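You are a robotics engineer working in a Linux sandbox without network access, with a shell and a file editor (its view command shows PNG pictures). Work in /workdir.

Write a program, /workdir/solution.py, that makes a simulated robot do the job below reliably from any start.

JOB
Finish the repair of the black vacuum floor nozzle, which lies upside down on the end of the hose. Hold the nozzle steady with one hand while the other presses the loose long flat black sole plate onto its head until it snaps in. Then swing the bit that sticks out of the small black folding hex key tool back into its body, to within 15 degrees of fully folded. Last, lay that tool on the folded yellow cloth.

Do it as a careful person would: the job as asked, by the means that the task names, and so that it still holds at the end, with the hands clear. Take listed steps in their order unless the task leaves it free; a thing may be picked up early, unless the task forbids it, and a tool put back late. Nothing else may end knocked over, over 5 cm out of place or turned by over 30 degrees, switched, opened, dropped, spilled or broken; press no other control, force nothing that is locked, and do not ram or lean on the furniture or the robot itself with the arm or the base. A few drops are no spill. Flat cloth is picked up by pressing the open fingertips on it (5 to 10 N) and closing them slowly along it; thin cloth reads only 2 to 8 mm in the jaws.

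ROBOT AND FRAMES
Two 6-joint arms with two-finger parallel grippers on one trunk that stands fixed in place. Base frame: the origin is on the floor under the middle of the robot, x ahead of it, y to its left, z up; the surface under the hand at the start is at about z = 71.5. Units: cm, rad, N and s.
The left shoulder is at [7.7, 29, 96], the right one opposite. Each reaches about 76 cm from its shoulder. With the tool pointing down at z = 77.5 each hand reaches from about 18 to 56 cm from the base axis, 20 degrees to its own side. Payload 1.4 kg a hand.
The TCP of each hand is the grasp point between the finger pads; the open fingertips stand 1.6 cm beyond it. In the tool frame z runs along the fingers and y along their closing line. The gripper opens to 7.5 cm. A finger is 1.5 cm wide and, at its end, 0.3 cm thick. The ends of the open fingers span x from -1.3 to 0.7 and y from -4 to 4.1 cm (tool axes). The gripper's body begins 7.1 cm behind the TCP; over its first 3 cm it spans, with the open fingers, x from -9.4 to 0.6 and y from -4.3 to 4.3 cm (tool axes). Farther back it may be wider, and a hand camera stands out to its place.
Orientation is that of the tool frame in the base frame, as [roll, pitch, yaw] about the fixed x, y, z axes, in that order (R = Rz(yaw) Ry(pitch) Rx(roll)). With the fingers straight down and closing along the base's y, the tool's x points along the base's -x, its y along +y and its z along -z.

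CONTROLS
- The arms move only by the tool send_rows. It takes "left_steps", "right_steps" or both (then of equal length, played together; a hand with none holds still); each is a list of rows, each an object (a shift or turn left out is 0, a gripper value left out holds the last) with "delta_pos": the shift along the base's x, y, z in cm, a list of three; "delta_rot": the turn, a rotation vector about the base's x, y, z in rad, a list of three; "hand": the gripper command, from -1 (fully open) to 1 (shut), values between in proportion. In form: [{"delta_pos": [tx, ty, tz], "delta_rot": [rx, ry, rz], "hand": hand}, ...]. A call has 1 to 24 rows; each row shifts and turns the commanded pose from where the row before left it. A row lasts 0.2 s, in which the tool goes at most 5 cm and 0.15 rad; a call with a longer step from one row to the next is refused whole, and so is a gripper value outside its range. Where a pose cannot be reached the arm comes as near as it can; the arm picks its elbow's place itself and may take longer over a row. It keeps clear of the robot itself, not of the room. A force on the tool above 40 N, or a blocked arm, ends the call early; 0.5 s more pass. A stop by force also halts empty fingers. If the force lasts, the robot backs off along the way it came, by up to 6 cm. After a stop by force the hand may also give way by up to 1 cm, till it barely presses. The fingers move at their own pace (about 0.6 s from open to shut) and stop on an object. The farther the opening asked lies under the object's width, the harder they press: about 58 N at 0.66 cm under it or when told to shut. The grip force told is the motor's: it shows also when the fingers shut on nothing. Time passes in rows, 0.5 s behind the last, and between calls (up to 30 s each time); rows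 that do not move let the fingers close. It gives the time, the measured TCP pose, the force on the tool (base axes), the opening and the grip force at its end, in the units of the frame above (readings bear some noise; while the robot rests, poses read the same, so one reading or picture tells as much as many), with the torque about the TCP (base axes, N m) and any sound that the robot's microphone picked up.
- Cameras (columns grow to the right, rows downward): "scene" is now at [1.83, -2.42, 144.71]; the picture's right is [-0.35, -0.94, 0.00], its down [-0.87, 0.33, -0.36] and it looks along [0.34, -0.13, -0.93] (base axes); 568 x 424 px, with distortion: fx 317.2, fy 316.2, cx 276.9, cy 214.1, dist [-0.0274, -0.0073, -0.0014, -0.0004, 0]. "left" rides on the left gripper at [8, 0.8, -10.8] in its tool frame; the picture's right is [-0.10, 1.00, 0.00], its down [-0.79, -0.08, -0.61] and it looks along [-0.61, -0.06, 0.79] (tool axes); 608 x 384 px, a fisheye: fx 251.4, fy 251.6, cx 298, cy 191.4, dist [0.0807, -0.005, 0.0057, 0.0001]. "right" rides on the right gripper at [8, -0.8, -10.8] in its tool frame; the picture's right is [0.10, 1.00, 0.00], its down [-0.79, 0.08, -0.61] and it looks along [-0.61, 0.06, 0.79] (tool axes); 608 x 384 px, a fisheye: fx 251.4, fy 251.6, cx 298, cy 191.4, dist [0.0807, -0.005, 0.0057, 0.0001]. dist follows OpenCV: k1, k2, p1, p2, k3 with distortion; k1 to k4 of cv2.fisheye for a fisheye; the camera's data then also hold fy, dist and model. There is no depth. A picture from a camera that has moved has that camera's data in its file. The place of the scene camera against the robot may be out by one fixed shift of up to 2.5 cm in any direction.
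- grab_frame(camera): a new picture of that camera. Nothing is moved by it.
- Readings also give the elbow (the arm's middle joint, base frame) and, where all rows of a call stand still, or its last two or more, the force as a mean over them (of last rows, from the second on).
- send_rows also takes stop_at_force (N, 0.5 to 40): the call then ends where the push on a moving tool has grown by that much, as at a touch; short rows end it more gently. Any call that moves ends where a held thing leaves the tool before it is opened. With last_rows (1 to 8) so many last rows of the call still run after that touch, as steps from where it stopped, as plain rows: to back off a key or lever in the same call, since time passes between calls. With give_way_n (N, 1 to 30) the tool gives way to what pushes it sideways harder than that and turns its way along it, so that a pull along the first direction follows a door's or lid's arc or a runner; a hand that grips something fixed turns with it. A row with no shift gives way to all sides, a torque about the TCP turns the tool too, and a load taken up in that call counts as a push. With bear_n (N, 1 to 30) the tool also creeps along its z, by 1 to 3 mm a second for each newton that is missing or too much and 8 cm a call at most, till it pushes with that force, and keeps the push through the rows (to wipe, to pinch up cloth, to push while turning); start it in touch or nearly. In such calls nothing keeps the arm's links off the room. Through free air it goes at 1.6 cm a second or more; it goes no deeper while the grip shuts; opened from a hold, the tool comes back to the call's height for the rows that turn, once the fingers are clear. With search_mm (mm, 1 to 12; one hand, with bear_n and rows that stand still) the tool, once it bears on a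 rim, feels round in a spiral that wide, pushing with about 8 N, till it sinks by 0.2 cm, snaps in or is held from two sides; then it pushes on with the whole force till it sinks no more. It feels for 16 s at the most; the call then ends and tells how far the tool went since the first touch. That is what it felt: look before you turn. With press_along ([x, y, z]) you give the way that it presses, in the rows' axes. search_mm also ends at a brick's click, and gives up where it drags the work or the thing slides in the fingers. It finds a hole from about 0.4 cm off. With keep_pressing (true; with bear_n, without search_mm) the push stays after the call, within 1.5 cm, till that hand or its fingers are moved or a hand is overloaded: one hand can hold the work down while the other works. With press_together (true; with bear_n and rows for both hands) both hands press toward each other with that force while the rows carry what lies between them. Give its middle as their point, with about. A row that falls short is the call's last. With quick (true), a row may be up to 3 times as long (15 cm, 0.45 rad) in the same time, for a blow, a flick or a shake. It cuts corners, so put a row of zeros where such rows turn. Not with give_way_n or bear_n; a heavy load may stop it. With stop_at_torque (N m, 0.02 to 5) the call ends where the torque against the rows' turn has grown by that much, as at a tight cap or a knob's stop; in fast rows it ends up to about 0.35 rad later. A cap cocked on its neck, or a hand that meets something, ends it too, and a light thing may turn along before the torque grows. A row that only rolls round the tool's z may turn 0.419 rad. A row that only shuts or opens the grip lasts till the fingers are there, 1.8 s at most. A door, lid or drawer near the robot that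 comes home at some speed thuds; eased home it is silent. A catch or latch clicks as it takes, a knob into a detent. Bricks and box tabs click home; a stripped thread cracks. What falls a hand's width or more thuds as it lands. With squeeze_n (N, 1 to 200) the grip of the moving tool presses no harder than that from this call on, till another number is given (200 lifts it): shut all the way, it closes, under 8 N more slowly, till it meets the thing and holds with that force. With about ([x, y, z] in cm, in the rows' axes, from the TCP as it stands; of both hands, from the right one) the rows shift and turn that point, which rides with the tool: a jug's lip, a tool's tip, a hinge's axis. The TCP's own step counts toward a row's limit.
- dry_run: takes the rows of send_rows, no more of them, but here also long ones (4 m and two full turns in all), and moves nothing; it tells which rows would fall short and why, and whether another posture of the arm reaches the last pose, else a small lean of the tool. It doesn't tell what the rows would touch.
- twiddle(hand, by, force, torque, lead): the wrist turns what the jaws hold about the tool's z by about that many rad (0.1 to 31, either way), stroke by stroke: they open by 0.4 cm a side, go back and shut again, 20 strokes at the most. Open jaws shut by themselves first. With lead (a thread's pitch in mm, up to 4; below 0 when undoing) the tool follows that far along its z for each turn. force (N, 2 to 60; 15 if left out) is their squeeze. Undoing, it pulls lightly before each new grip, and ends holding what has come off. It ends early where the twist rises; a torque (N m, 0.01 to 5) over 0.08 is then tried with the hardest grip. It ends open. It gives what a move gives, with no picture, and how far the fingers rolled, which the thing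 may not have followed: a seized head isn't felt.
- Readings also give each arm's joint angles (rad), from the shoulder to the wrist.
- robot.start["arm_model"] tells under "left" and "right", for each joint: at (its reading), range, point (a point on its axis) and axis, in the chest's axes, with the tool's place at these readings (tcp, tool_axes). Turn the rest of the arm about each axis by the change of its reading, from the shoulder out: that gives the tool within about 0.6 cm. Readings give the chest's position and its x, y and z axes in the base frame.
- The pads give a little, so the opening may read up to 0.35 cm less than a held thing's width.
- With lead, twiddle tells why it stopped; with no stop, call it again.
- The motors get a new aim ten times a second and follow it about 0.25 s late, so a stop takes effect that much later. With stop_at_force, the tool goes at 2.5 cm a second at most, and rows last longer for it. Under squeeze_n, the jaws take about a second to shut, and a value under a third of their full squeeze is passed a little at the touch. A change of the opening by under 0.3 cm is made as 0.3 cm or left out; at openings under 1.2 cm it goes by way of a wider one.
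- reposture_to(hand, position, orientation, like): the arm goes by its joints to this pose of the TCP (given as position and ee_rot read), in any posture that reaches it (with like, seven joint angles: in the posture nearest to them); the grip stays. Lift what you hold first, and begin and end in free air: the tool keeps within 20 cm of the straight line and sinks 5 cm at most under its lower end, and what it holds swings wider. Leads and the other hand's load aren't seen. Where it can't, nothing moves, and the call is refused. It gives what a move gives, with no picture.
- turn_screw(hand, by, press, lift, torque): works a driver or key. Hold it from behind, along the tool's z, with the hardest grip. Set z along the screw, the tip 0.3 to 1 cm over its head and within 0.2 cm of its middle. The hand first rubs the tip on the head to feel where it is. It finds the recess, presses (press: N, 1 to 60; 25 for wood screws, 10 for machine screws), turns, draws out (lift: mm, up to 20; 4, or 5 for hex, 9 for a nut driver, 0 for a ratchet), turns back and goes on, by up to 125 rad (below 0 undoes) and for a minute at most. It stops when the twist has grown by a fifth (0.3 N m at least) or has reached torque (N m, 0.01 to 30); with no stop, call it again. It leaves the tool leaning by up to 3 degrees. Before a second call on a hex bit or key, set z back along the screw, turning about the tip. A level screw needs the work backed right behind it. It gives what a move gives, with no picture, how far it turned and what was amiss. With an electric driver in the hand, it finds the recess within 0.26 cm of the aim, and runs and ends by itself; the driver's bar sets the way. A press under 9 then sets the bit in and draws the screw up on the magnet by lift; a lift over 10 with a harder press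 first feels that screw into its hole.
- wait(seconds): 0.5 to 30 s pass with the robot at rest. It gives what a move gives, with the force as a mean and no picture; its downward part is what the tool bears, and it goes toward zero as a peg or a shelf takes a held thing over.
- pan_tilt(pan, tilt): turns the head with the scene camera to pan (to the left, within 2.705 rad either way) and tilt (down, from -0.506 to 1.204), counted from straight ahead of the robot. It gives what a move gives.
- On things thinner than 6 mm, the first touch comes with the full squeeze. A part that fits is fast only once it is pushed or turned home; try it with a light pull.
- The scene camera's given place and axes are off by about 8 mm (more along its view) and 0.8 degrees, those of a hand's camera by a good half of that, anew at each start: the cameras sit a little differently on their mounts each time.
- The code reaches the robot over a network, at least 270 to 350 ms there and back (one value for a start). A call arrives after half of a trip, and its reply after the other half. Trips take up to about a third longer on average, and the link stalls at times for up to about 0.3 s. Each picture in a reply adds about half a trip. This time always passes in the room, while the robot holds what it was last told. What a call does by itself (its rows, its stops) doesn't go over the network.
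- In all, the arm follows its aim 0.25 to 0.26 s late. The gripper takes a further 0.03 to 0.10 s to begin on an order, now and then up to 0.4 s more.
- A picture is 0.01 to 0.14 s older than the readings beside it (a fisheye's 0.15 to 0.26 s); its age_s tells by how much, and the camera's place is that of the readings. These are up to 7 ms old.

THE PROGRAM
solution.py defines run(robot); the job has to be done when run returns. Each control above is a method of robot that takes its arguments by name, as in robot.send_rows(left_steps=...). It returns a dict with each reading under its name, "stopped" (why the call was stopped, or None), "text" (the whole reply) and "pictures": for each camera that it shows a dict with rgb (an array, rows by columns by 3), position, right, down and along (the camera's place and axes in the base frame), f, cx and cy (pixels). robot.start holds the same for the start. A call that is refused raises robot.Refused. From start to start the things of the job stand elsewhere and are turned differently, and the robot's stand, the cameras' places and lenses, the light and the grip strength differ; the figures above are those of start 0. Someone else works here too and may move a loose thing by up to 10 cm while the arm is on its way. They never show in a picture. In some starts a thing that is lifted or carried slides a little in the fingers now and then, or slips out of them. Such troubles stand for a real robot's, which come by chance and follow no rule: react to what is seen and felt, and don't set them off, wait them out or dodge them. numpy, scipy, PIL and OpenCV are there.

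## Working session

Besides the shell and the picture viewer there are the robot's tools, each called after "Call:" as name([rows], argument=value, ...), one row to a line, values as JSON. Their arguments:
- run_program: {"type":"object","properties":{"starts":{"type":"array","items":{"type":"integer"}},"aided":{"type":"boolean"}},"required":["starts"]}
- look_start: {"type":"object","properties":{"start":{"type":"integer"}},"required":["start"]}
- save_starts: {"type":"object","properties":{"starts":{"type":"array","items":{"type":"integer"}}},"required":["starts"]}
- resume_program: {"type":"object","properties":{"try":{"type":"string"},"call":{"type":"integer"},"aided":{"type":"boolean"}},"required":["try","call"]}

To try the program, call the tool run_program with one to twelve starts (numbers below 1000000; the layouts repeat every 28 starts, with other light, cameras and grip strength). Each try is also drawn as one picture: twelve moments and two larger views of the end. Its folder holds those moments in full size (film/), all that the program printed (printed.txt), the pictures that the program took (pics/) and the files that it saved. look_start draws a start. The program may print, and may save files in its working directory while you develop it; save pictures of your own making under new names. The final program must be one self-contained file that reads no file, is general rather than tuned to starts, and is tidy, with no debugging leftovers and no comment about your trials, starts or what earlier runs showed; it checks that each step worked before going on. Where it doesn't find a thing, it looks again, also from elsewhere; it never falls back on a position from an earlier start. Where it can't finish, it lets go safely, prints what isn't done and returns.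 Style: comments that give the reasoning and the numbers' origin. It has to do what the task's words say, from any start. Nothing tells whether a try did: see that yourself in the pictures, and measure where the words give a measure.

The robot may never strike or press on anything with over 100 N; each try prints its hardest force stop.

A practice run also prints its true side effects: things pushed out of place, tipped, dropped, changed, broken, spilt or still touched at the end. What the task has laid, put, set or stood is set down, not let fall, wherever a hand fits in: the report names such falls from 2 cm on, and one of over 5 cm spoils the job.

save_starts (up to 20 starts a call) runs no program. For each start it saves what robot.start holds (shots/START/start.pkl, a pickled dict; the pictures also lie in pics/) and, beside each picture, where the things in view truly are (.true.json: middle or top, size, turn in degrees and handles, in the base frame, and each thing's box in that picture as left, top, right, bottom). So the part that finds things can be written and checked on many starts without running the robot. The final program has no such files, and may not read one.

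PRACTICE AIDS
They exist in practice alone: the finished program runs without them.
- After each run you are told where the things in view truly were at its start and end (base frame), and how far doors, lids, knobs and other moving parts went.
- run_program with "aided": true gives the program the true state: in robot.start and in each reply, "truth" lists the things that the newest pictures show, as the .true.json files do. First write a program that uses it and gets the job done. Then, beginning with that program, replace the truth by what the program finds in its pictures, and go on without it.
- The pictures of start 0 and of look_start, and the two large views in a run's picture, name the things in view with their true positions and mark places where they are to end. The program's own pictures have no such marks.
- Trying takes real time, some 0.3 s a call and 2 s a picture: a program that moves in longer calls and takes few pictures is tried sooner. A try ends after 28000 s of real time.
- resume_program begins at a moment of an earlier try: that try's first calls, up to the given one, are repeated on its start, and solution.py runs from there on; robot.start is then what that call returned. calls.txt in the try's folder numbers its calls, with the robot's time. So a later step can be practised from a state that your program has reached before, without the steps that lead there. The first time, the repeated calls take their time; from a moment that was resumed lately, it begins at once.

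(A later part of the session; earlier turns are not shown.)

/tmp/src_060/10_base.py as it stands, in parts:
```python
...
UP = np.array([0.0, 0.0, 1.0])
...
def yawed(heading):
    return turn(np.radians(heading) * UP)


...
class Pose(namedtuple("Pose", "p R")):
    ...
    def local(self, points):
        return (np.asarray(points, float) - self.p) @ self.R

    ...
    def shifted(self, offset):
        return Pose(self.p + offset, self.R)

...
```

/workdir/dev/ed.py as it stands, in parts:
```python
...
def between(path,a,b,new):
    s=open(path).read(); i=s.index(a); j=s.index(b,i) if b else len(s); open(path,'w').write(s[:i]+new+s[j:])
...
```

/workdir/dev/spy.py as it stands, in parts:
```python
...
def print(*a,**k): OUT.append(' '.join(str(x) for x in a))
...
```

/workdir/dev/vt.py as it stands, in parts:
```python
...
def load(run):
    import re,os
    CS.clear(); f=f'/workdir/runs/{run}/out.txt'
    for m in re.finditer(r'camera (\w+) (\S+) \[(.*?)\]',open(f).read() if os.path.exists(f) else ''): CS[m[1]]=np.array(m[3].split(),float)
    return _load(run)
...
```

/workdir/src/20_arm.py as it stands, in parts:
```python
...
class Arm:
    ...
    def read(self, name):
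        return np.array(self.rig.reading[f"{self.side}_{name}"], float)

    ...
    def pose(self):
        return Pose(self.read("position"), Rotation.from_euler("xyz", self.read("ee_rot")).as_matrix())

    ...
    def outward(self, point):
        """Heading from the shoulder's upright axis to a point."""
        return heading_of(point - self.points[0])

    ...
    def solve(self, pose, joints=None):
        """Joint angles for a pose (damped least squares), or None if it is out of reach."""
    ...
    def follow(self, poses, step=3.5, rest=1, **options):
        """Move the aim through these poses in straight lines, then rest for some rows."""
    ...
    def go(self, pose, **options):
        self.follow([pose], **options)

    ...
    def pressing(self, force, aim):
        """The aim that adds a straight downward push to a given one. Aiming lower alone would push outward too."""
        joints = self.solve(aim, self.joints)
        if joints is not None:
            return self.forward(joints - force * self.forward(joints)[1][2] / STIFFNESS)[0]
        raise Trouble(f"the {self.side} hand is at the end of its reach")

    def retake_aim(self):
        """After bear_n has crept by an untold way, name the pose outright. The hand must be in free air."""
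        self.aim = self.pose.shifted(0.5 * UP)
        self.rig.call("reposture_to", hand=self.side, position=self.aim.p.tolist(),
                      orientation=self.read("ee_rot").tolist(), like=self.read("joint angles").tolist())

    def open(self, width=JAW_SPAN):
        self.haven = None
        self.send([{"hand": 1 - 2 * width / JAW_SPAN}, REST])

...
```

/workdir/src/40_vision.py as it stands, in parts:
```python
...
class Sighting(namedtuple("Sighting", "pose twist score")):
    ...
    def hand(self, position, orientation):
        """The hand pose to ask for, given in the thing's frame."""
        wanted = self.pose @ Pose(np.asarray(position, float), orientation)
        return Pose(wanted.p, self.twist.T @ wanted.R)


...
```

```bash
cd /workdir; cat dev/rows.py; cat dev/spy.py; python3 - <<'E'
import pickle,numpy as np
L=pickle.load(open('runs/064_start6013/log.pkl','rb'))
print(type(L),len(L)); print(L[85] if not isinstance(L[85],dict) else {k:(str(v)[:600]) for k,v in L[85].items()})
E
```

```text
"""python3 dev/rows.py RUN from to side"""
exec(open('/workdir/dev/vt.py').read())
L=load(sys.argv[1]); s=sys.argv[4]
for i in range(int(sys.argv[2]),int(sys.argv[3])):
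    tag,n,k,o=L[i]
    if n!='send_rows' or s+'_steps' not in k: print(i,tag,n); continue
    rows=k[s+'_steps']; p=tru(o,'nozzle sole plate') if 'truth' in o else None; h=tru(o,'nozzle head') if 'truth' in o else None
    rel=''
    if p and h:
        H=lying(*h['centre'][:2],74.1,heading_of(h['axis']) if 'axis' in h else h['yaw']+79); rel=(H.local(np.array(p['centre'])-(0,0,.5)),p['tilt'],'hand',H.local(o[s+'_position']))
    print(i,tag[:22],np.sum([r.get('delta_pos',[0,0,0]) for r in rows],0),'F',np.array(o[s+'_force']),o[s+'_width'],*rel,[l[-60:] for l in o['text'].splitlines() if 'out of reach' in l] or '')


# ================= development only
import pickle, time, inspect, traceback, builtins
np.set_printoptions(precision=2, suppress=True, linewidth=200)
LOG=[]; TRUTH={}; NOTES=[]; OUT=[]; SEEN={}
class Spy:
    def __init__(s,r):
        s._r=r; s.Refused=r.Refused; s.start=r.start; LOG.append(('start','start',{},r.start)); s.see(r.start)
    def see(s,o):
        t=o.get('truth')
        if isinstance(t,dict): t=t.get('things')
        for x in t or []: TRUTH[x['name']]=x; SEEN[x['name']]=len(LOG)
    def __getattr__(s,n):
        f=getattr(s._r,n)
        def g(**k):
            fr=sys._getframe(1); names=[]
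            while fr and len(names)<2:
                if fr.f_code.co_name not in('call','look','send','follow','go','g'): names.append(fr.f_code.co_name)
                fr=fr.f_back
            o=f(**k); q=dict(o)
            if n!='grab_frame': q.pop('pictures',None)
            LOG.append(('<'.join(names),n,k,q)); s.see(o)
            if o.get('heard') or o.get('stopped'): print(len(LOG)-1,'!!',names,o.get('heard'),o.get('stopped'))
            return o
        return g
import sys
NAMES={'nozzle':('nozzle head',1.3,79),'sole plate':('nozzle sole plate',-0.5,79),'hex key tool':('folding hex key tool',0,90),'cloth':('folded cleaning cloth',1,0)}
def true_pose(k):
    n,dz,dy=NAMES[k]; x=TRUTH.get(n)
    if not x: return None
    hd=heading_of(x['axis']) if 'axis' in x else x['yaw']+dy
    return lying(*x['centre'][:2],x['centre'][2]+dz,hd)
def note(tag,s,k):
    NOTES.append((len(LOG),tag,k,tuple(s.pose),s.twist,s.score))
    t=true_pose(k); e=''
    if t: e='err %s %.1f'%(t.local(s.pose.p),wrapped(s.pose.heading-t.heading,180))
    print(len(LOG)-1,tag,k,'%.2f'%s.score,s.pose.p,'%.1f'%s.pose.heading,'tw',np.degrees(Rotation.from_matrix(s.pose.R.T@s.twist@s.pose.R).as_rotvec()).round(1),e)
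def rel(tag):
    h,p=true_pose('nozzle'),true_pose('sole plate')
    if h and p: print(len(LOG)-1,tag,'TRUE plate in head',h.local(p.p),'%.1f'%wrapped(p.heading-h.heading,180))
def print(*a,**k): OUT.append(' '.join(str(x) for x in a))
def bit(tag):
    b=TRUTH.get('fold-out cross-head bit'); t=TRUTH.get('folding hex key tool')
    if t: print(len(LOG)-1,tag,'TRUE bit',b and b['now'],(t['centre'],t['yaw'],t['tilt']))
_run=run
def run(robot):
    try: (globals().get('dev_run') or _run)(Spy(robot))
    except Exception: print(traceback.format_exc())
    pickle.dump(LOG,open('log.pkl','wb')); pickle.dump(NOTES,open('notes.pkl','wb')); open('out.txt','w').write('\n'.join(OUT)+'\n')
    builtins.print('\n'.join(x for x in OUT if x.startswith(('Done','Not done','snapping','folding','laying','parking','Trace'))))
<class 'list'> 193
('rise<press_plate', 'send_rows', {'left_steps': [{'delta_pos': [0.6795793150611663, -0.48359670177582287, 1.1347219850892192], 'delta_rot': [-0.012360452794153784, -0.018798165650776723, -0.0005472422608864064]}, {'delta_pos': [0.6795793150611663, -0.48359670177582287, 1.1347219850892192], 'delta_rot': [-0.012360452794153784, -0.018798165650776723, -0.0005472422608864064]}, {'delta_pos': [0.6795793150611663, -0.48359670177582287, 1.1347219850892192], 'delta_rot': [-0.012360452794153784, -0.018798165650776723, -0.0005472422608864064]}, {'delta_pos': [0.0, 0.0, 1.6000000000000014], 'delta_rot': [0.0, 0.0, 0.0]}, {'delta_pos': [0.0, 0.0, 1.6000000000000014], 'delta_rot': [0.0, 0.0, 0.0]}, {'delta_pos': [0, 0, 0]}]}, {'stopped': 'stopped in row 4 (left hand): the force on the tool passed its limit at 40 N (the readings are from after the stop); the commanded pose is now the measured one', 'text': "t: 134.8\nleft_position: [54.71, -3.4, 79.36]\nleft_ee_rot: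 [3.065, 0.427, 2.349]\nleft_force: [-12.5, 8.5, -1.5]\nleft_ft_torque: [0.09, 0.1, 0.02]\nleft_width: 0.0\nleft_grasp_force: 0.1\nleft_joint angles: [0.614, 1.34, 0.0, 0.433, 0.935, 1.573, -0.162]\nleft_elbow: [28.61, 13.99, 102.0]\nleft hand out of reach, approached as far as the arm can: row 3 (row 3: the arm is stretched; short by 1.6 cm and 0.017 rad)\nright_position: [41.78, -7.08, 73.87]\nright_ee_rot: [3.105, 0.58, -2.911]\nright_force: [-0.9, 0.7, 0.7]\nright_ft_torque: [0.14, -0.01, 0.13]\nright_width: 3.69\nright_grasp_force: 26.9\nright_joint angles: [0.604, 0.667, 0.0, 2.08, -0.164, 1.738, 0.314]\nright_elbow: [21.1, -19.6, 116.81]\nleft joints allow a turn about the tool's z of: [1.047, -2.269]\nchest position: [-0.01, 0.01, 96.03]\nchest axes: [[1.0, 0.0, 0.0], [0.0, 1.0, 0.0], [0.0, 0.0, 1.0]]\nhead pan, tilt: [-0.051, 1.002]\nstops so far: 1, the hardest at 40 N\nstopped in row 4 (left hand): the force on the tool passed its limit at 40 N (the readings are from after the stop); the commanded pose is now the measured one", 't': 134.8, 'left_position': [54.71, -3.4, 79.36], 'left_ee_rot': [3.065, 0.427, 2.349], 'left_force': [-12.5, 8.5, -1.5], 'left_ft_torque': [0.09, 0.1, 0.02], 'left_width': 0.0, 'left_grasp_force': 0.1, 'left_joint angles': [0.614, 1.34, 0.0, 0.433, 0.935, 1.573, -0.162], 'left_elbow': [28.61, 13.99, 102.0], 'left hand out of reach, approached as far as the arm can': 'row 3 (row 3: the arm is stretched; short by 1.6 cm and 0.017 rad)', 'right_position': [41.78, -7.08, 73.87], 'right_ee_rot': [3.105, 0.58, -2.911], 'right_force': [-0.9, 0.7, 0.7], 'right_ft_torque': [0.14, -0.01, 0.13], 'right_width': 3.69, 'right_grasp_force': 26.9, 'right_joint angles': [0.604, 0.667, 0.0, 2.08, -0.164, 1.738, 0.314], 'right_elbow': [21.1, -19.6, 116.81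], "left joints allow a turn about the tool's z of": [1.047, -2.269], 'chest position': [-0.01, 0.01, 96.03], 'chest axes': [[1.0, 0.0, 0.0], [0.0, 1.0, 0.0], [0.0, 0.0, 1.0]], 'head pan, tilt': [-0.051, 1.002], 'stops so far': '1, the hardest at 40 N', 'stopped in row 4 (left hand)': 'the force on the tool passed its limit at 40 N (the readings are from after the stop); the commanded pose is now the measured one', 'truth': [{'name': 'vacuum floor nozzle', 'centre': [45.1, -4.6, 73.5], 'size': [8.4, 4.5, 12.8], 'yaw': 105.0, 'tilt': 90, 'foot_top_z': [71.2, 75.8]}, {'name': 'nozzle head', 'centre': [53.5, -0.1, 72.8], 'moves': 'turns', 'axis': [0.56, -0.83, 0.0], 'pivot': [49.7, -2.7, 73.5], 'now': -0.0, 'shut_open': [-14.0, 14.0]}, {'name': 'fold-out cross-head bit', 'centre': [57.7, -25.9, 72.5], 'moves': 'turns', 'axis': [-0.3, -0.95, 0.0], 'pivot': [55.8, -25.3, 72.6], 'now': 178.0, 'shut_open': [0.0, 180.0]}, {'name': 'folding hex key tool', 'centre': [52.7, -24.1, 72.6], 'size': [4.1, 8.2, 2.2], 'yaw': -108.0, 'tilt': 1, 'foot_top_z': [71.4, 73.8]}, {'name': 'folded cleaning cloth', 'centre': [39.6, -31.1, 72.5], 'size': [16.1, 16.8, 2.0], 'yaw': -135.0, 'tilt': 0, 'foot_top_z': [71.5, 73.5]}, {'name': 'nozzle sole plate', 'centre': [53.6, -0.1, 74.5], 'size': [10.4, 26.8, 1.0], 'yaw': -135.0, 'tilt': 0, 'foot_top_z': [74.0, 75.0]}, {'name': 'near nozzle wheel', 'centre': [46.2, 0.3, 74.4], 'moves': 'turns', 'axis': [0.56, -0.83, 0.0], 'pivot': [46.2, 0.3, 74.4], 'now': 0.0, 'shut_open': [0.0, 360.0]}, {'name': 'far nozzle wheel', 'centre': [51.3, -7.1, 74.4], 'moves': 'turns', 'axis': [0.56, -0.83, 0.0], 'pivot': [51.3, -7.1, 74.4], 'now': 0.0, 'shut_open': [0.0, 360.0]}, {'name': 'plastic chip', 'centre': [29.4, -8.3, 71.6], 'size': [0.4, 0.6, 0.2], 'yaw': -165.0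, 'tilt': 0, 'foot_top_z': [71.5, 71.7]}, {'name': 'vacuum hose handle', 'centre': [30.8, -16.2, 73.4], 'size': [15.5, 4.7, 26.7], 'yaw': 106.0, 'tilt': 90, 'foot_top_z': [71.0, 75.8]}, {'name': 'four millimetre hex key', 'centre': [51.0, -22.6, 72.7], 'moves': 'turns', 'axis': [0.3, 0.95, 0.0], 'pivot': [49.9, -22.2, 72.8], 'now': 0.0, 'shut_open': [0.0, 180.0]}, {'name': 'five millimetre hex key', 'centre': [50.8, -23.2, 72.7], 'moves': 'turns', 'axis': [0.3, 0.95, 0.0], 'pivot': [49.7, -22.8, 72.8], 'now': 0.0, 'shut_open': [0.0, 180.0]}, {'name': 'six millimetre hex key', 'centre': [50.5, -24.1, 72.7], 'moves': 'turns', 'axis': [0.3, 0.95, 0.0], 'pivot': [49.4, -23.7, 72.8], 'now': 0.0, 'shut_open': [0.0, 180.0]}, {'name': 'two millimetre hex key', 'centre': [55.0, -23.9, 72.6], 'moves': 'turns', 'axis': [-0.3, -0.95, 0.0], 'pivot': [56.1, -24.3, 72.6], 'now': 0.0, 'shut_open': [0.0, 180.0]}, {'name': 'three millimetre hex key', 'centre': [54.4, -25.7, 72.6], 'moves': 'turns', 'axis': [-0.3, -0.95, 0.0], 'pivot': [55.6, -26.0, 72.6], 'now': 0.0, 'shut_open': [0.0, 180.0]}, {'name': 'hand vacuum dust cup', 'centre': [75.1, 3.8, 76.8], 'size': [12.2, 10.4, 11.1], 'yaw': -140.0, 'tilt': 90, 'foot_top_z': [71.5, 82.0]}]})
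```

```bash
cd /workdir; python3 - <<'E'
import pickle,numpy as np
np.set_printoptions(precision=2,suppress=True,linewidth=200)
L=pickle.load(open('runs/064_start6013/log.pkl','rb'))
for i in list(range(76,98))+[145,146,147,148]:
    t,n,k,o=L[i]
    rows=k.get('left_steps')
    print(i,t,n,'n',rows and len(rows),np.array(o['left_position']),np.array(o['left_joint angles']),np.array(o['left_force']), [l[-70:] for l in o['text'].splitlines() if 'out of reach' in l or 'stopped in' in l])
print(L[0][3]['arm_model']['left']['range'])
E
tail -5 runs/064_start6013/out.txt; ls runs/064_start6013 runs/064_start6013/film
```

```text
180 cloth cloth 0.45 [ 39.  -31.   73.5] 40.0 tw [-0.1 -0.7  3. ] err [ 0.35 -0.49  0.  ] -5.0
183 setdown TRUE bit 12.4 ([39.0, -31.1, 74.3], 88.0, 3)
190 tool hex key tool 0.88 [ 39.64 -31.04  75.13] 175.9 tw [0.4 3.4 0.7] err [-0.64 -0.08  0.53] -2.1
   bit [ 0.01 -0.  ] (np.True_, np.True_) False
Done: the sole plate is snapped in, and the folded tool lies on the cloth.
runs/064_start6013:
calls.txt
film
film.png
log.pkl
notes.pkl
out.txt
pics
printed.txt
solution.py

runs/064_start6013/film:
00_0s.png
01_24s.png
02_35s.png
03_60s.png
04_85s.png
05_102s.png
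06_132s.png
07_159s.png
08_194s.png
09_245s.png
10_259s.png
11_310s.pngTraceback (most recent call last):
  File "<stdin>", line 7, in <module>
KeyError: 'left_position'
```

```bash
cd /workdir; python3 - <<'E'
import pickle,numpy as np
np.set_printoptions(precision=2,suppress=True,linewidth=200)
L=pickle.load(open('runs/064_start6013/log.pkl','rb'))
for i in list(range(76,98))+[145,146,147,148]:
    t,n,k,o=L[i]
    if 'left_position' not in o: print(i,t,n); continue
    rows=k.get('left_steps')
    print(i,t,n,'n',rows and len(rows),np.array(o['left_position']),np.array(o['left_joint angles']),np.array(o['left_force']), [l[-70:] for l in o['text'].splitlines() if 'out of reach' in l])
print(L[0][3]['arm_model']['left']['range'])
E
```

```text
76 may_follow<reaches dry_run
77 shut<press_plate send_rows n 6 [49.14  5.07 80.61] [ 0.57  1.13  0.    0.77  1.13  1.61 -0.46] [-4.6  3.2  0.7] []
78 travel<press_plate send_rows n 4 [52.93 -1.49 80.04] [ 0.61  1.16  0.    0.76  0.83  1.57 -0.17] [-13.    8.7   0.8] []
79 settle<poise send_rows n 3 [52.88 -2.13 77.77] [ 0.61  1.19  0.    0.79  0.76  1.57 -0.16] [-0.4  0.6  1.3] []
80 settle<poise send_rows n 2 [52.81 -2.04 77.34] [ 0.61  1.2   0.    0.78  0.76  1.57 -0.16] [-7.1  5.4  1.4] []
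81 settle<poise send_rows n 2 [52.93 -1.92 77.38] [ 0.61  1.2   0.    0.78  0.76  1.57 -0.17] [ 0.6 -0.5  3.5] []
82 press_plate<fit_plate send_rows n 13 [52.4  -1.82 76.26] [ 0.61  1.21  0.    0.8   0.75  1.57 -0.16] [ 0.9 -1.  20.3] []
83 press_plate<fit_plate send_rows n 7 [53.02 -1.98 77.23] [ 0.61  1.22  0.    0.76  0.77  1.57 -0.16] [-1.7  1.   3.3] []
84 press_plate<fit_plate send_rows n 2 [54.6  -3.15 79.21] [ 0.61  1.29  0.    0.55  0.87  1.57 -0.16] [-11.7   8.6   2.5] []
85 rise<press_plate send_rows n 6 [54.71 -3.4  79.36] [ 0.61  1.34  0.    0.43  0.94  1.57 -0.16] [-12.5   8.5  -1.5] ['an: row 3 (row 3: the arm is stretched; short by 1.6 cm and 0.017 rad)']
86 rise<park send_rows n 4 [53.77 -2.75 80.12] [ 0.61  1.3   0.    0.47  0.98  1.57 -0.16] [ 9.6 -6.3 -1.2] [' can: row 3 (row 3: the arm is stretched; short by 0.8 cm and 0.0 rad)']
87 rise<park send_rows n 4 [52.86 -2.11 80.93] [ 0.61  1.29  0.    0.46  1.04  1.57 -0.16] [ 6.6 -5.2 -0.6] []
88 rise<park send_rows n 3 [51.43 -1.24 79.22] [ 0.61  1.3   0.    0.5   1.06  1.57 -0.16] [ 6.4 -4.1 -3. ] []
89 put_back<park send_rows n None [51.72 -1.45 79.87] [ 0.61  1.28  0.    0.5   1.05  1.57 -0.16] [ 7.5 -5.3 -0.4] []
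90 open<put_back send_rows n None [51.69 -1.43 79.83] [ 0.61  1.28  0.    0.5   1.05  1.57 -0.16] [ 7.1 -4.9 -0.7] []
91 rise<park send_rows n None [51.68 -1.41 79.82] [ 0.61  1.28  0.    0.51  1.05  1.57 -0.16] [ 6.8 -4.7 -0.4] []
92 rise<park send_rows n None [51.68 -1.41 79.82] [ 0.61  1.28  0.    0.51  1.05  1.57 -0.16] [ 6.8 -5.8 -0.3] []
93 retake_aim<park reposture_to n None [51.68 -1.4  79.82] [ 0.61  1.28  0.    0.51  1.05  1.57 -0.16] [ 6.8 -4.9 -0.6] []
94 travel<park send_rows n None [51.64 -1.42 79.78] [ 0.62  1.28  0.    0.51  1.05  1.57 -0.16] [ 1.7 -1.2  0.1] []
95 rise<park send_rows n 4 [50.62 -0.67 81.57] [ 0.61  1.27  0.    0.46  1.16  1.57 -0.16] [11.6 -9.  -2.3] []
96 rise<park send_rows n 3 [49.42  0.09 80.68] [ 0.61  1.26  0.    0.51  1.18  1.57 -0.16] [ 3.4 -3.6 -1.1] []
97 rise<park send_rows n 4 [49.08  0.39 81.78] [ 0.61  1.26  0.    0.47  1.23  1.57 -0.16] [10.1 -7.  -0.7] []
145 rise<park send_rows n 3 [48.28  0.81 81.58] [ 0.62  1.26  0.    0.48  1.26  1.57 -0.16] [ 5.8 -4.  -0.3] []
146 rise<park send_rows n 3 [49.12  0.28 83.25] [ 0.61  1.23  0.    0.48  1.24  1.57 -0.16] [-25.3  17.3  -5. ] []
147 retake_aim<park reposture_to n None [48.95  0.44 83.05] [ 0.61  1.23  0.    0.47  1.25  1.57 -0.16] [10.6 -6.9  0.5] []
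148 travel<park send_rows n 24 [31.49 41.29 95.93] [-0.4   0.19  0.    1.7   1.25  1.57 -0.14] [5.5 2.6 2.1] []
[[-2.58309, 3.01942], [-1.53589, 2.05949], [0.0, 0.0], [0.03491, 3.05433], [-1.53589, 1.53589], [0.03491, 3.10669], [-2.05949, 2.05949]]
```

View /workdir/runs/064_start6013/film.png

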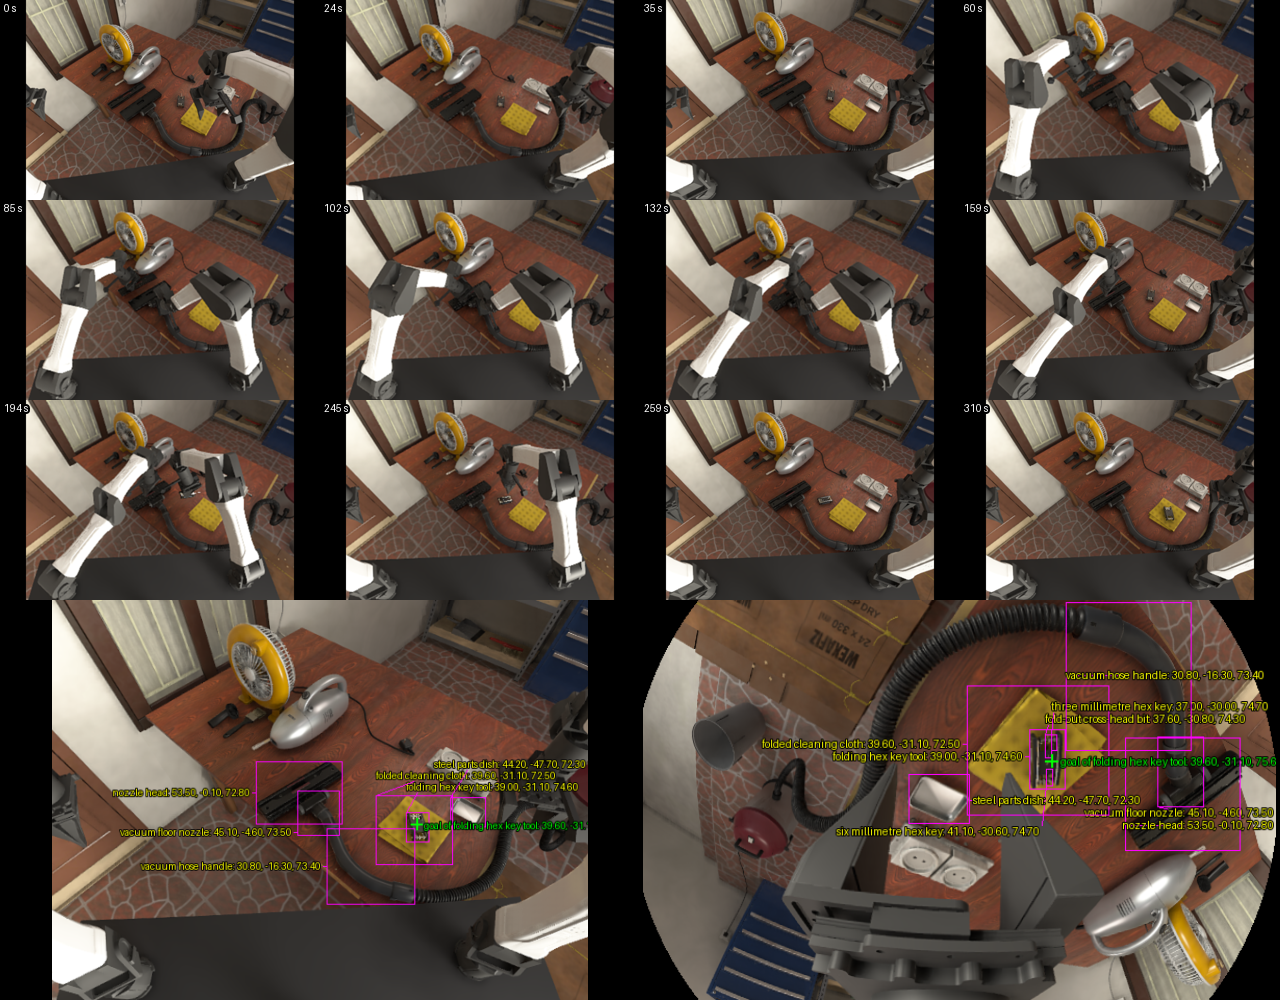

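```bash
cd /workdir; python3 - <<'E'
import pickle,numpy as np,glob,collections
np.set_printoptions(precision=2,suppress=True,linewidth=200)
rows=[]
for f in sorted(glob.glob('runs/0[56]*_start*/log.pkl')):
    try: L=pickle.load(open(f,'rb'))
    except Exception as e: continue
    for i,(t,n,k,o) in enumerate(L):
        if n!='send_rows': continue
        for s in('left','right'):
            if s+'_steps' in k:
                e=o[s+'_joint angles'][3]; F=np.array(o[s+'_force'])
                rows.append((f.split('/')[1],i,t,s,e,np.hypot(*F[:2]),o.get('stopped') or ''))
print(len(rows))
E=np.array([r[4] for r in rows]);F=np.array([r[5] for r in rows]);S=np.array(['40 N' in r[6] for r in rows])
for a,b in zip([0,.45,.55,.65,.75,.85,1,1.3],[.45,.55,.65,.75,.85,1,1.3,4]):
    m=(E>=a)&(E<b); 
    if m.any(): print(a,b,m.sum(),'F p50 %.1f p95 %.1f max %.1f'%(np.median(F[m]),np.percentile(F[m],95),F[m].max()),'stops',S[m].sum())
for r in rows:
    if '40 N' in r[6] or r[4]<0.58: print(r[:4],'%.2f %.1f'%r[4:6],r[6][:22])
E
python3 dev/rows.py 064_start5001 70 100 left | cut -c1-200; grep '!!' runs/064_start5001/out.txt
```

```text
9342
0 0.45 1 F p50 15.1 p95 15.1 max 15.1 stops 1
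0.45 0.55 11 F p50 9.5 p95 22.7 max 30.6 stops 7
0.55 0.65 21 F p50 1.7 p95 5.6 max 9.5 stops 0
0.65 0.75 202 F p50 3.7 p95 10.4 max 15.4 stops 0
0.75 0.85 761 F p50 3.6 p95 12.5 max 16.5 stops 1
0.85 1 1670 F p50 3.5 p95 9.5 max 14.6 stops 1
1 1.3 3416 F p50 2.8 p95 8.0 max 14.4 stops 1
1.3 4 3260 F p50 2.4 p95 5.9 max 10.8 stops 1
('058_start4017', 275, 'put_back<park', 'right') 2.44 1.2 stopped in row 3 (righ
('060_start4010', 91, 'press_plate<fit_plate', 'left') 0.85 5.3 stopped in row 4 (left
('060_start5001', 109, 'rise<park', 'left') 0.53 9.5 
('060_start5016', 139, 'open<set_down', 'right') 1.28 1.3 stopped in row 1 (righ
('062_start5019', 179, 'rise<reseat_plate', 'left') 0.58 5.6 
('063_start5001', 374, 'rise<let_in', 'left') 0.56 1.7 
('063_start5001', 375, 'open<plate_offset', 'left') 0.54 0.8 
('064_start5001', 85, 'press_plate<fit_plate', 'left') 0.79 7.5 stopped in row 12 (lef
('064_start5001', 87, 'rise<park', 'left') 0.58 4.6 
('064_start6013', 84, 'press_plate<fit_plate', 'left') 0.55 14.5 
('064_start6013', 85, 'rise<press_plate', 'left') 0.43 15.1 stopped in row 4 (left
('064_start6013', 86, 'rise<park', 'left') 0.47 11.5 stopped in row 4 (left
('064_start6013', 87, 'rise<park', 'left') 0.46 8.4 stopped in row 4 (left
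('064_start6013', 88, 'rise<park', 'left') 0.50 7.6 stopped in row 3 (left
('064_start6013', 95, 'rise<park', 'left') 0.46 14.7 stopped in row 4 (left
('064_start6013', 96, 'rise<park', 'left') 0.51 5.0 stopped in row 3 (left
('064_start6013', 97, 'rise<park', 'left') 0.47 12.3 stopped in row 4 (left
('064_start6013', 145, 'rise<park', 'left') 0.48 7.0 stopped in row 3 (left
('064_start6013', 146, 'rise<park', 'left') 0.48 30.6 
70 open<let_in [0 0 0] F [-0.8  1.   1.5] 6.34 [-0.03  0.14  0.  ] 0 hand [-7.75  0.35  1.97] 
71 rise<let_in [0.13 0.14 3.6 ] F [-1.1  0.4 -1.3] 6.34 [-0.03  0.14  0.  ] 0 hand [-8.07  0.16  4.13] 
72 rise<let_in [0.   0.   1.04] F [ 0.   0.2 -1.4] 6.34 [-0.03  0.14  0.  ] 0 hand [-7.98  0.22  5.13] 
73 open<plate_offset [0 0 0] F [ 0.1  0.  -2.8] 6.34 [-0.03  0.14  0.  ] 0 hand [-7.98  0.22  5.15] 
74 may_follow<reaches dry_run
75 travel<plate_offset [-0.06 -0.65 -1.49] F [-5.1  3.4  0.6] 6.34 [-0.03  0.14  0.  ] 0 hand [-7.16  0.1   5.14] 
76 plate_offset<fit_plate grab_frame
77 may_follow<reaches dry_run
78 shut<press_plate [0 0 0] F [-5.1  1.8  0.6] 0.0 [-0.03  0.14  0.  ] 0 hand [-7.13  0.14  5.19] 
79 travel<press_plate [ 3.8  -6.36  0.08] F [-13.6   7.3   1. ] 0.0 [-0.03  0.14  0.  ] 0 hand [ 0.02 -0.42  5.27] 
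80 settle<poise [ 0.04 -0.14 -2.37] F [-1.9  1.2  0.3] 0.0 [-0.03  0.14  0.  ] 0 hand [ 0.49 -0.17  3.39] 
81 settle<poise [-0.43  0.11 -0.49] F [ 4.7 -1.9  1.7] 0.0 [0.06 0.08 0.  ] 0 hand [ 0.14 -0.42  2.51] 
82 settle<poise [-0.03 -0.04  0.39] F [-3.4  2.6  0.6] 0.0 [0.06 0.08 0.  ] 0 hand [-0.06 -0.57  2.57] 
83 settle<poise [ 0.21 -0.12  0.33] F [-8.3  5.   2.1] 0.0 [0.06 0.08 0.  ] 0 hand [ 0.33 -0.49  3.21] 
84 settle<poise [-0.08  0.16 -0.31] F [ 0.9 -0.6  0.4] 0.0 [-0.03  0.14  0.  ] 0 hand [ 0.22 -0.53  2.97] 
85 press_plate<fit_plate [-7.7   4.19 -9.85] F [-6.4  3.9  2.7] 0.0 [-0.08  0.06 -0.1 ] 0 hand [-0.07 -0.69  2.33] 
86 rise<park [0.   0.   6.27] F [ 0.2 -1.3 -2.3] 0.0 [-0.08  0.06 -0.1 ] 0 hand [-0.65 -1.02  7.07] 
87 rise<park [0.   0.   1.53] F [ 4.4 -1.4 -1.3] 0.0 [-0.08  0.06 -0.1 ] 0 hand [-0.62 -1.01  8.42] 
88 retake_aim<park reposture_to
89 travel<park [-24.43  38.29  12.85] F [ 1.2  0.5 -0.5] 0.0 [-0.08  0.06 -0.1 ] 0 hand [-45.89   0.46  21.63] 
90 travel<park [-3.59  0.56  0.13] F [4.6 2.5 2.2] 0.0 [-0.08  0.06 -0.1 ] 0 hand [-48.24  -2.3   21.66] 
91 put_back<park send_rows
92 open<put_back send_rows
93 rise<park send_rows
94 rise<park send_rows
95 retake_aim<park reposture_to
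96 travel<park send_rows
97 scan<survey pan_tilt
98 scan<survey grab_frame
99 travel<survey send_rows
85 !! ['press_plate', 'fit_plate'] snap stopped in row 12 (left hand): the force on the tool passed its limit at 40 N (the readings are from after the stop); the commanded pose is now the measured one
164 !! ['rise', 'carry_tool'] None stopped in row 2 (right hand): the held thing left the tool; the commanded pose is now the measured one
```

```bash
cd /workdir; cp -r src /tmp/src_064; python3 - <<'E'
exec(open('dev/ed.py').read())
between(A,'    def rise(self, height):','    def pressing(self, force, aim):','''    def drawn_in(self, pose):
        """The pose, brought toward the shoulder as far as keeps the elbow bent by 0.7 rad.

        A straighter arm reads its joints' friction as a force great enough to stop it.
        """
        for inward in np.arange(0, 4, 0.5):
            nearer = pose.shifted(-inward * yawed(self.outward(pose.p))[:, 0])
            joints = self.solve(nearer, self.joints)
            if joints is not None and joints[2] > 0.7:
                return nearer
        return pose

    def rise(self, height):
        """Lift by at least this much. Any push is taken off first, or it would drag the hand sideways."""
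        top = self.pose.p[2] + height
        if height > 0.15:
            self.follow([self.pose, self.drawn_in(self.pose.shifted((height + 0.2) * UP))], step=2)
        for _ in range(2):
            if self.pose.p[2] < top - 0.15:
                self.go(self.aim.shifted(UP * (top + 0.2 - self.pose.p[2])), step=2)

''',1) if False else None
E
cat dev/ed.py; cat dev/final.sh dev/mk2.sh
```

```text
def sub(path,a,b,n=1):
    s=open(path).read(); assert s.count(a)>=1,(path,a); open(path,'w').write(s.replace(a,b,n))
def between(path,a,b,new):
    s=open(path).read(); i=s.index(a); j=s.index(b,i) if b else len(s); open(path,'w').write(s[:i]+new+s[j:])
B,A,S,V,F,P,T,C,R=['/workdir/src/'+x+'.py' for x in '10_base 20_arm 30_shapes 40_vision 50_find 60_plate 70_tool 80_cloth 90_run'.split()]
#!/bin/bash
cd /workdir; cat src/*.py | grep -v '#D$' > solution.py; python3 -c "import ast;ast.parse(open('solution.py').read())"; wc -l solution.py
#!/bin/bash
cd /workdir; cat src/*.py "$@" > solution.py
```

```bash
cd /workdir; python3 - <<'E'
exec(open('dev/ed.py').read())
between(A,'    def rise(self, height):','    def pressing(self, force, aim):','''    def drawn_in(self, pose):
        """The pose, brought toward the shoulder as far as keeps the elbow bent by 0.65 rad.

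        A straighter arm reads its own joints' friction as a force great enough to stop it.
        """
        for inward in np.arange(0, 4, 0.5):
            nearer = pose.shifted(-inward * yawed(self.outward(pose.p))[:, 0])
            joints = self.solve(nearer, self.joints)
            if joints is not None and joints[2] > 0.65:
                return nearer
        return pose

    def rise(self, height):
        """Lift by at least this much. Any push is taken off first, or it would drag the hand sideways."""
        top = self.pose.p[2] + height
        if height > 0.15:
            self.follow([self.pose, self.drawn_in(self.pose.shifted((height + 0.2) * UP))], step=2)
        for _ in range(2):
            if self.pose.p[2] < top - 0.15:
                self.go(self.drawn_in(self.aim.shifted(UP * (top + 0.2 - self.pose.p[2]))), step=2)

''')
between(P,'    hand.go(hand.pressing(20, touching), step=1.2, rest=2)  # a deeper aim','    hand.rise(3)\n    hand.retake_aim()','''    firm = hand.pressing(20, touching)  # a deeper aim would count as a blocked arm, so bear_n gives the rest
    way = hand.pressing(30, touching).p - firm.p
    way /= np.linalg.norm(way)
    with suppress(Trouble):  # a stop only lets the push off
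        hand.go(firm, step=1.2, rest=2)
        print('   press', head.pose.local(hand.pose.p), hand.read('force'), hand.rig.sounds)  #D
        if not hand.rig.snapped:
            hand.follow([], rest=15, bear_n=min(30, -32 * way[2]), press_along=way.tolist())
            print('   bear', way, head.pose.local(hand.pose.p), hand.read('force'), hand.rig.sounds)  #D
    hand.go(touching, step=2)
    for _ in range(4):  # bear_n has moved the aim by an untold way; a push beyond the friction's 4 N shows it
        if hand.read("force")[2] > 4:
            hand.go(hand.aim.shifted(-1.5 * way))
    hand.aim = hand.pose
''')
E
sed -n '/^def press_plate/,/^def fit_plate/p' src/60_plate.py; dev/mk2.sh dev/spy.py
```

```text
def press_plate(hand, head):
    """Press on the plate's very middle, as it only tips if pressed beside it; up to the 30 N that such a fit may need.

    Upright fingers spare the soft wrist. The deep aim that gives the force must keep clear of the other arm too.
    """
    poses = (head.hand((-0.5, 0, PLATE_TOP + TIP), pointing(heading, tilt, lean))
             for tilt in (10, 18, 26, 32, 38) for heading, lean in ((0, 0), (15, 0), (20, -10)))
    pose = first_in_reach(hand, poses, lambda pose: (pose.shifted(3 * UP), pose, hand.pressing(30, pose)))
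    print('   touch at', np.degrees(turn_between(head.twist.T @ head.pose.R @ pointing(0), pose.R)))  #D
    hand.shut(60)
    hand.travel(pose.shifted(2.5 * UP), rest=0)
    touching = hand.poise(pose, 0.6)
    firm = hand.pressing(20, touching)  # a deeper aim would count as a blocked arm, so bear_n gives the rest
    way = hand.pressing(30, touching).p - firm.p
    way /= np.linalg.norm(way)
    with suppress(Trouble):  # a stop only lets the push off
        hand.go(firm, step=1.2, rest=2)
        print('   press', head.pose.local(hand.pose.p), hand.read('force'), hand.rig.sounds)  #D
        if not hand.rig.snapped:
            hand.follow([], rest=15, bear_n=min(30, -32 * way[2]), press_along=way.tolist())
            print('   bear', way, head.pose.local(hand.pose.p), hand.read('force'), hand.rig.sounds)  #D
    hand.go(touching, step=2)
    for _ in range(4):  # bear_n has moved the aim by an untold way; a push beyond the friction's 4 N shows it
        if hand.read("force")[2] > 4:
            hand.go(hand.aim.shifted(-1.5 * way))
    hand.aim = hand.pose
    hand.rise(3)
    hand.retake_aim()


def fit_plate(rig):
```

Call:
run_program(starts=[6013,5001,4010,5019], aided=true)

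```text
start 6013: the program ran to its end; ended at 313 s after 197 calls; force stops 0; side effects: none; picture: runs/065_start6013/film.png
truly, at the start (base frame, cm): vacuum floor nozzle middle [45.2, -5.0, 73.5], turned 105.0 degrees; nozzle head middle [53.7, -0.6, 72.8], turned to 0.0 degrees (shut -14.0, open 14.0); fold-out cross-head bit middle [57.7, -25.9, 72.5], turned to 178.0 degrees (shut 0.0, open 180.0); folding hex key tool middle [52.7, -24.1, 72.6], turned -108.0 degrees; folded cleaning cloth middle [39.6, -31.1, 72.5], turned -135.0 degrees; vacuum hose handle middle [30.8, -16.5, 73.4], turned 105.0 degrees; six millimetre hex key middle [50.5, -24.1, 72.7], turned to 0.0 degrees (shut 0.0, open 180.0); five millimetre hex key middle [50.8, -23.2, 72.7], turned to 0.0 degrees (shut 0.0, open 180.0); steel parts dish middle [44.2, -47.7, 72.3], turned -131.0 degrees; far nozzle wheel middle [51.4, -7.5, 74.4], turned to 0.0 degrees (shut 0.0, open 360.0); near nozzle wheel middle [46.4, -0.2, 74.4], turned to 0.0 degrees (shut 0.0, open 360.0)
truly, at the end (base frame, cm): vacuum floor nozzle middle [45.1, -4.6, 73.5], turned 105.0 degrees; nozzle head middle [53.6, -0.2, 72.8], turned to -0.0 degrees (shut -14.0, open 14.0); fold-out cross-head bit middle [37.3, -30.5, 74.3], turned to 11.4 degrees (shut 0.0, open 180.0); folding hex key tool middle [38.7, -30.6, 74.6], turned 91.0 degrees; folded cleaning cloth middle [39.6, -30.7, 72.5], turned -135.0 degrees; three millimetre hex key middle [36.6, -29.7, 74.7], turned to 0.1 degrees (shut 0.0, open 180.0); six millimetre hex key middle [40.8, -30.0, 74.7], turned to 0.1 degrees (shut 0.0, open 180.0); steel parts dish middle [44.2, -47.7, 72.3], turned -131.0 degrees; vacuum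 hose handle middle [30.8, -16.2, 73.4], turned 106.0 degrees; plastic chip middle [29.4, -8.3, 71.6], turned -165.0 degrees
truly, parts that move: nozzle head turns from -14 (shut) to 14 (open) degrees: 0 at the start, -0.1 to 0.1 on the way, -0 at the end; fold-out cross-head bit turns from 0 (shut) to 180 (open) degrees: 178 at the start, 11.3 to 180 on the way, 11.4 at the end; six millimetre hex key turns from 0 (shut) to 180 (open) degrees: 0 at the start, 0 to 0.1 on the way, 0.1 at the end; five millimetre hex key turns from 0 (shut) to 180 (open) degrees: 0 at the start, 0 to 0.1 on the way, 0.1 at the end; far nozzle wheel turns from 0 (shut) to 360 (open) degrees: 0 at the start, 0 to 0 on the way, 0 at the end; near nozzle wheel turns from 0 (shut) to 360 (open) degrees: 0 at the start, 0 to 0 on the way, 0 at the end; hand vacuum switch turns from -11 (shut) to 11 (open) degrees: -11 at the start, -11 to -11 on the way, -11 at the end; fan speed knob turns from 0 (shut) to 100 (open) degrees: 0 at the start, 0 to 0 on the way, 0 at the end
Done: the sole plate is snapped in, and the folded tool lies on the cloth.

start 5001: the program ran to its end; ended at 433 s after 281 calls; force stops 0; side effects: none; picture: runs/065_start5001/film.png
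truly, at the start (base frame, cm): vacuum floor nozzle middle [48.8, -1.5, 73.5], turned 105.0 degrees; nozzle head middle [57.2, 2.9, 72.8], turned to 0.0 degrees (shut -14.0, open 14.0); folding hex key tool middle [55.8, -21.0, 72.6], turned 67.0 degrees; folded cleaning cloth middle [43.1, -27.6, 72.5], turned -135.0 degrees; vacuum hose handle middle [34.3, -13.0, 73.4], turned 105.0 degrees; near nozzle wheel middle [49.9, 3.4, 74.4], turned to 0.0 degrees (shut 0.0, open 360.0); far nozzle wheel middle [54.9, -4.0, 74.4], turned to 0.0 degrees (shut 0.0, open 360.0); steel parts dish middle [47.7, -44.2, 72.3], turned -131.0 degrees
truly, at the end (base frame, cm): vacuum floor nozzle middle [48.8, -1.2, 73.5], turned 105.0 degrees; nozzle head middle [57.3, 3.1, 72.8], turned to -0.0 degrees (shut -14.0, open 14.0); fold-out cross-head bit middle [41.6, -27.3, 74.3], turned to 12.9 degrees (shut 0.0, open 180.0); folding hex key tool middle [43.0, -27.4, 74.6], turned 97.0 degrees; folded cleaning cloth middle [43.1, -27.7, 72.5], turned -135.0 degrees; three millimetre hex key middle [40.8, -26.7, 74.7], turned to 0.6 degrees (shut 0.0, open 180.0); steel parts dish middle [47.7, -44.2, 72.3], turned -131.0 degrees; vacuum hose handle middle [34.4, -12.8, 73.4], turned 105.0 degrees; plastic chip middle [33.0, -4.8, 71.6], turned -165.0 degrees
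truly, parts that move: nozzle head turns from -14 (shut) to 14 (open) degrees: 0 at the start, 0 to 0 on the way, -0 at the end; near nozzle wheel turns from 0 (shut) to 360 (open) degrees: 0 at the start, 0 to 0 on the way, 0 at the end; far nozzle wheel turns from 0 (shut) to 360 (open) degrees: 0 at the start, 0 to 0 on the way, 0 at the end; fold-out cross-head bit turns from 0 (shut) to 180 (open) degrees: 178 at the start, 12.8 to 178 on the way, 12.9 at the end; three millimetre hex key turns from 0 (shut) to 180 (open) degrees: 0 at the start, 0 to 0.6 on the way, 0.6 at the end; five millimetre hex key turns from 0 (shut) to 180 (open) degrees: 0 at the start, 0 to 0.2 on the way, 0.2 at the end; two millimetre hex key turns from 0 (shut) to 180 (open) degrees: 0 at the start, 0 to 0.2 on the way, 0.2 at the end; six millimetre hex key turns from 0 (shut) to 180 (open) degrees: 0 at the start, 0 to 0.2 on the way, 0.2 at the end
folding the bit: stopped in row 5 (right hand): the held thing left the tool; the commanded pose is now the measured one
Done: the sole plate is snapped in, and the folded tool lies on the cloth.

start 4010: the program ran to its end; ended at 441 s after 297 calls; force stops 0; side effects: none; picture: runs/065_start4010/film.png
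truly, at the start (base frame, cm): vacuum floor nozzle middle [48.8, -1.5, 73.5], turned 105.0 degrees; nozzle head middle [57.2, 2.9, 72.8], turned to 0.0 degrees (shut -14.0, open 14.0); fold-out cross-head bit middle [51.7, -20.1, 72.5], turned to 178.0 degrees (shut 0.0, open 180.0); folding hex key tool middle [56.8, -18.8, 72.6], turned 106.0 degrees; folded cleaning cloth middle [43.1, -27.6, 72.5], turned -135.0 degrees; vacuum hose handle middle [34.3, -13.0, 73.4], turned 105.0 degrees; steel parts dish middle [47.7, -44.2, 72.3], turned -131.0 degrees; near nozzle wheel middle [49.9, 3.4, 74.4], turned to 0.0 degrees (shut 0.0, open 360.0); far nozzle wheel middle [54.9, -4.0, 74.4], turned to 0.0 degrees (shut 0.0, open 360.0)
truly, at the end (base frame, cm): vacuum floor nozzle middle [48.7, -1.2, 73.5], turned 105.0 degrees; nozzle head middle [57.1, 3.3, 72.8], turned to -0.0 degrees (shut -14.0, open 14.0); folding hex key tool middle [42.5, -28.0, 74.6], turned -88.0 degrees; folded cleaning cloth middle [43.1, -27.6, 72.5], turned -135.0 degrees; six millimetre hex key middle [40.5, -28.7, 74.6], turned to 2.8 degrees (shut 0.0, open 180.0); five millimetre hex key middle [40.4, -27.8, 74.6], turned to 0.3 degrees (shut 0.0, open 180.0); four millimetre hex key middle [40.4, -27.1, 74.7], turned to 0.3 degrees (shut 0.0, open 180.0); steel parts dish middle [47.7, -44.2, 72.3], turned -131.0 degrees; vacuum hose handle middle [34.3, -12.8, 73.4], turned 106.0 degrees; plastic chip middle [33.0, -4.8, 71.6], turned -165.0 degrees
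truly, parts that move: nozzle head turns from -14 (shut) to 14 (open) degrees: 0 at the start, 0 to 0 on the way, -0 at the end; fold-out cross-head bit turns from 0 (shut) to 180 (open) degrees: 178 at the start, 12.9 to 178 on the way, 13 at the end; near nozzle wheel turns from 0 (shut) to 360 (open) degrees: 0 at the start, 0 to 0 on the way, 0 at the end; far nozzle wheel turns from 0 (shut) to 360 (open) degrees: 0 at the start, 0 to 0 on the way, 0 at the end; two millimetre hex key turns from 0 (shut) to 180 (open) degrees: 0 at the start, 0 to 1.2 on the way, 1.2 at the end; fan speed knob turns from 0 (shut) to 100 (open) degrees: 0 at the start, 0 to 0 on the way, 0 at the end; three millimetre hex key turns from 0 (shut) to 180 (open) degrees: 0 at the start, 0 to 3 on the way, 3 at the end; six millimetre hex key turns from 0 (shut) to 180 (open) degrees: 0 at the start, 0 to 2.8 on the way, 2.8 at the end
folding the bit: stopped in row 2 (right hand): the held thing left the tool; the commanded pose is now the measured one
Done: the sole plate is snapped in, and the folded tool lies on the cloth.

start 5019: the program ran to its end; ended at 300 s after 195 calls; force stops 0; side effects: none; picture: runs/065_start5019/film.png
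truly, at the start (base frame, cm): vacuum floor nozzle middle [45.2, 2.1, 73.5], turned 105.0 degrees; nozzle head middle [53.7, 6.5, 72.8], turned to 0.0 degrees (shut -14.0, open 14.0); folding hex key tool middle [54.7, -12.9, 72.6], turned -51.0 degrees; folded cleaning cloth middle [39.6, -24.0, 72.5], turned -135.0 degrees; vacuum hose handle middle [30.8, -9.4, 73.4], turned 105.0 degrees; near nozzle wheel middle [46.4, 6.9, 74.4], turned to 0.0 degrees (shut 0.0, open 360.0); far nozzle wheel middle [51.4, -0.5, 74.4], turned to 0.0 degrees (shut 0.0, open 360.0); six millimetre hex key middle [53.4, -14.7, 72.7], turned to 0.0 degrees (shut 0.0, open 180.0); steel parts dish middle [44.2, -40.7, 72.3], turned -131.0 degrees; nozzle sole plate middle [63.0, 14.9, 72.0], turned -135.0 degrees
truly, at the end (base frame, cm): vacuum floor nozzle middle [45.3, 2.1, 73.5], turned 104.0 degrees; nozzle head middle [53.8, 6.5, 72.8], turned to -0.0 degrees (shut -14.0, open 14.0); fold-out cross-head bit middle [38.1, -24.1, 74.3], turned to 12.8 degrees (shut 0.0, open 180.0); folding hex key tool middle [39.5, -24.1, 74.6], turned 97.0 degrees; folded cleaning cloth middle [39.6, -23.8, 72.5], turned -135.0 degrees; two millimetre hex key middle [37.5, -25.2, 74.7], turned to 0.1 degrees (shut 0.0, open 180.0); steel parts dish middle [44.2, -40.7, 72.3], turned -131.0 degrees; three millimetre hex key middle [37.3, -23.4, 74.7], turned to 0.1 degrees (shut 0.0, open 180.0); five millimetre hex key middle [41.6, -24.1, 74.7], turned to 0.1 degrees (shut 0.0, open 180.0); six millimetre hex key middle [41.5, -23.2, 74.7], turned to 0.1 degrees (shut 0.0, open 180.0); vacuum hose handle middle [30.8, -9.3, 73.4], turned 105.0 degrees
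truly, parts that move: nozzle head turns from -14 (shut) to 14 (open) degrees: 0 at the start, -0.1 to 0 on the way, -0 at the end; near nozzle wheel turns from 0 (shut) to 360 (open) degrees: 0 at the start, 0 to 0 on the way, 0 at the end; far nozzle wheel turns from 0 (shut) to 360 (open) degrees: 0 at the start, 0 to 0 on the way, 0 at the end; six millimetre hex key turns from 0 (shut) to 180 (open) degrees: 0 at the start, 0 to 0.1 on the way, 0.1 at the end; fold-out cross-head bit turns from 0 (shut) to 180 (open) degrees: 178 at the start, 12.7 to 180 on the way, 12.8 at the end; five millimetre hex key turns from 0 (shut) to 180 (open) degrees: 0 at the start, 0 to 0.1 on the way, 0.1 at the end; hand vacuum switch turns from -11 (shut) to 11 (open) degrees: -11 at the start, -11 to -11 on the way, -11 at the end; four millimetre hex key turns from 0 (shut) to 180 (open) degrees: 0 at the start, 0 to 0.1 on the way, 0.1 at the end
Done: the sole plate is snapped in, and the folded tool lies on the cloth.
```

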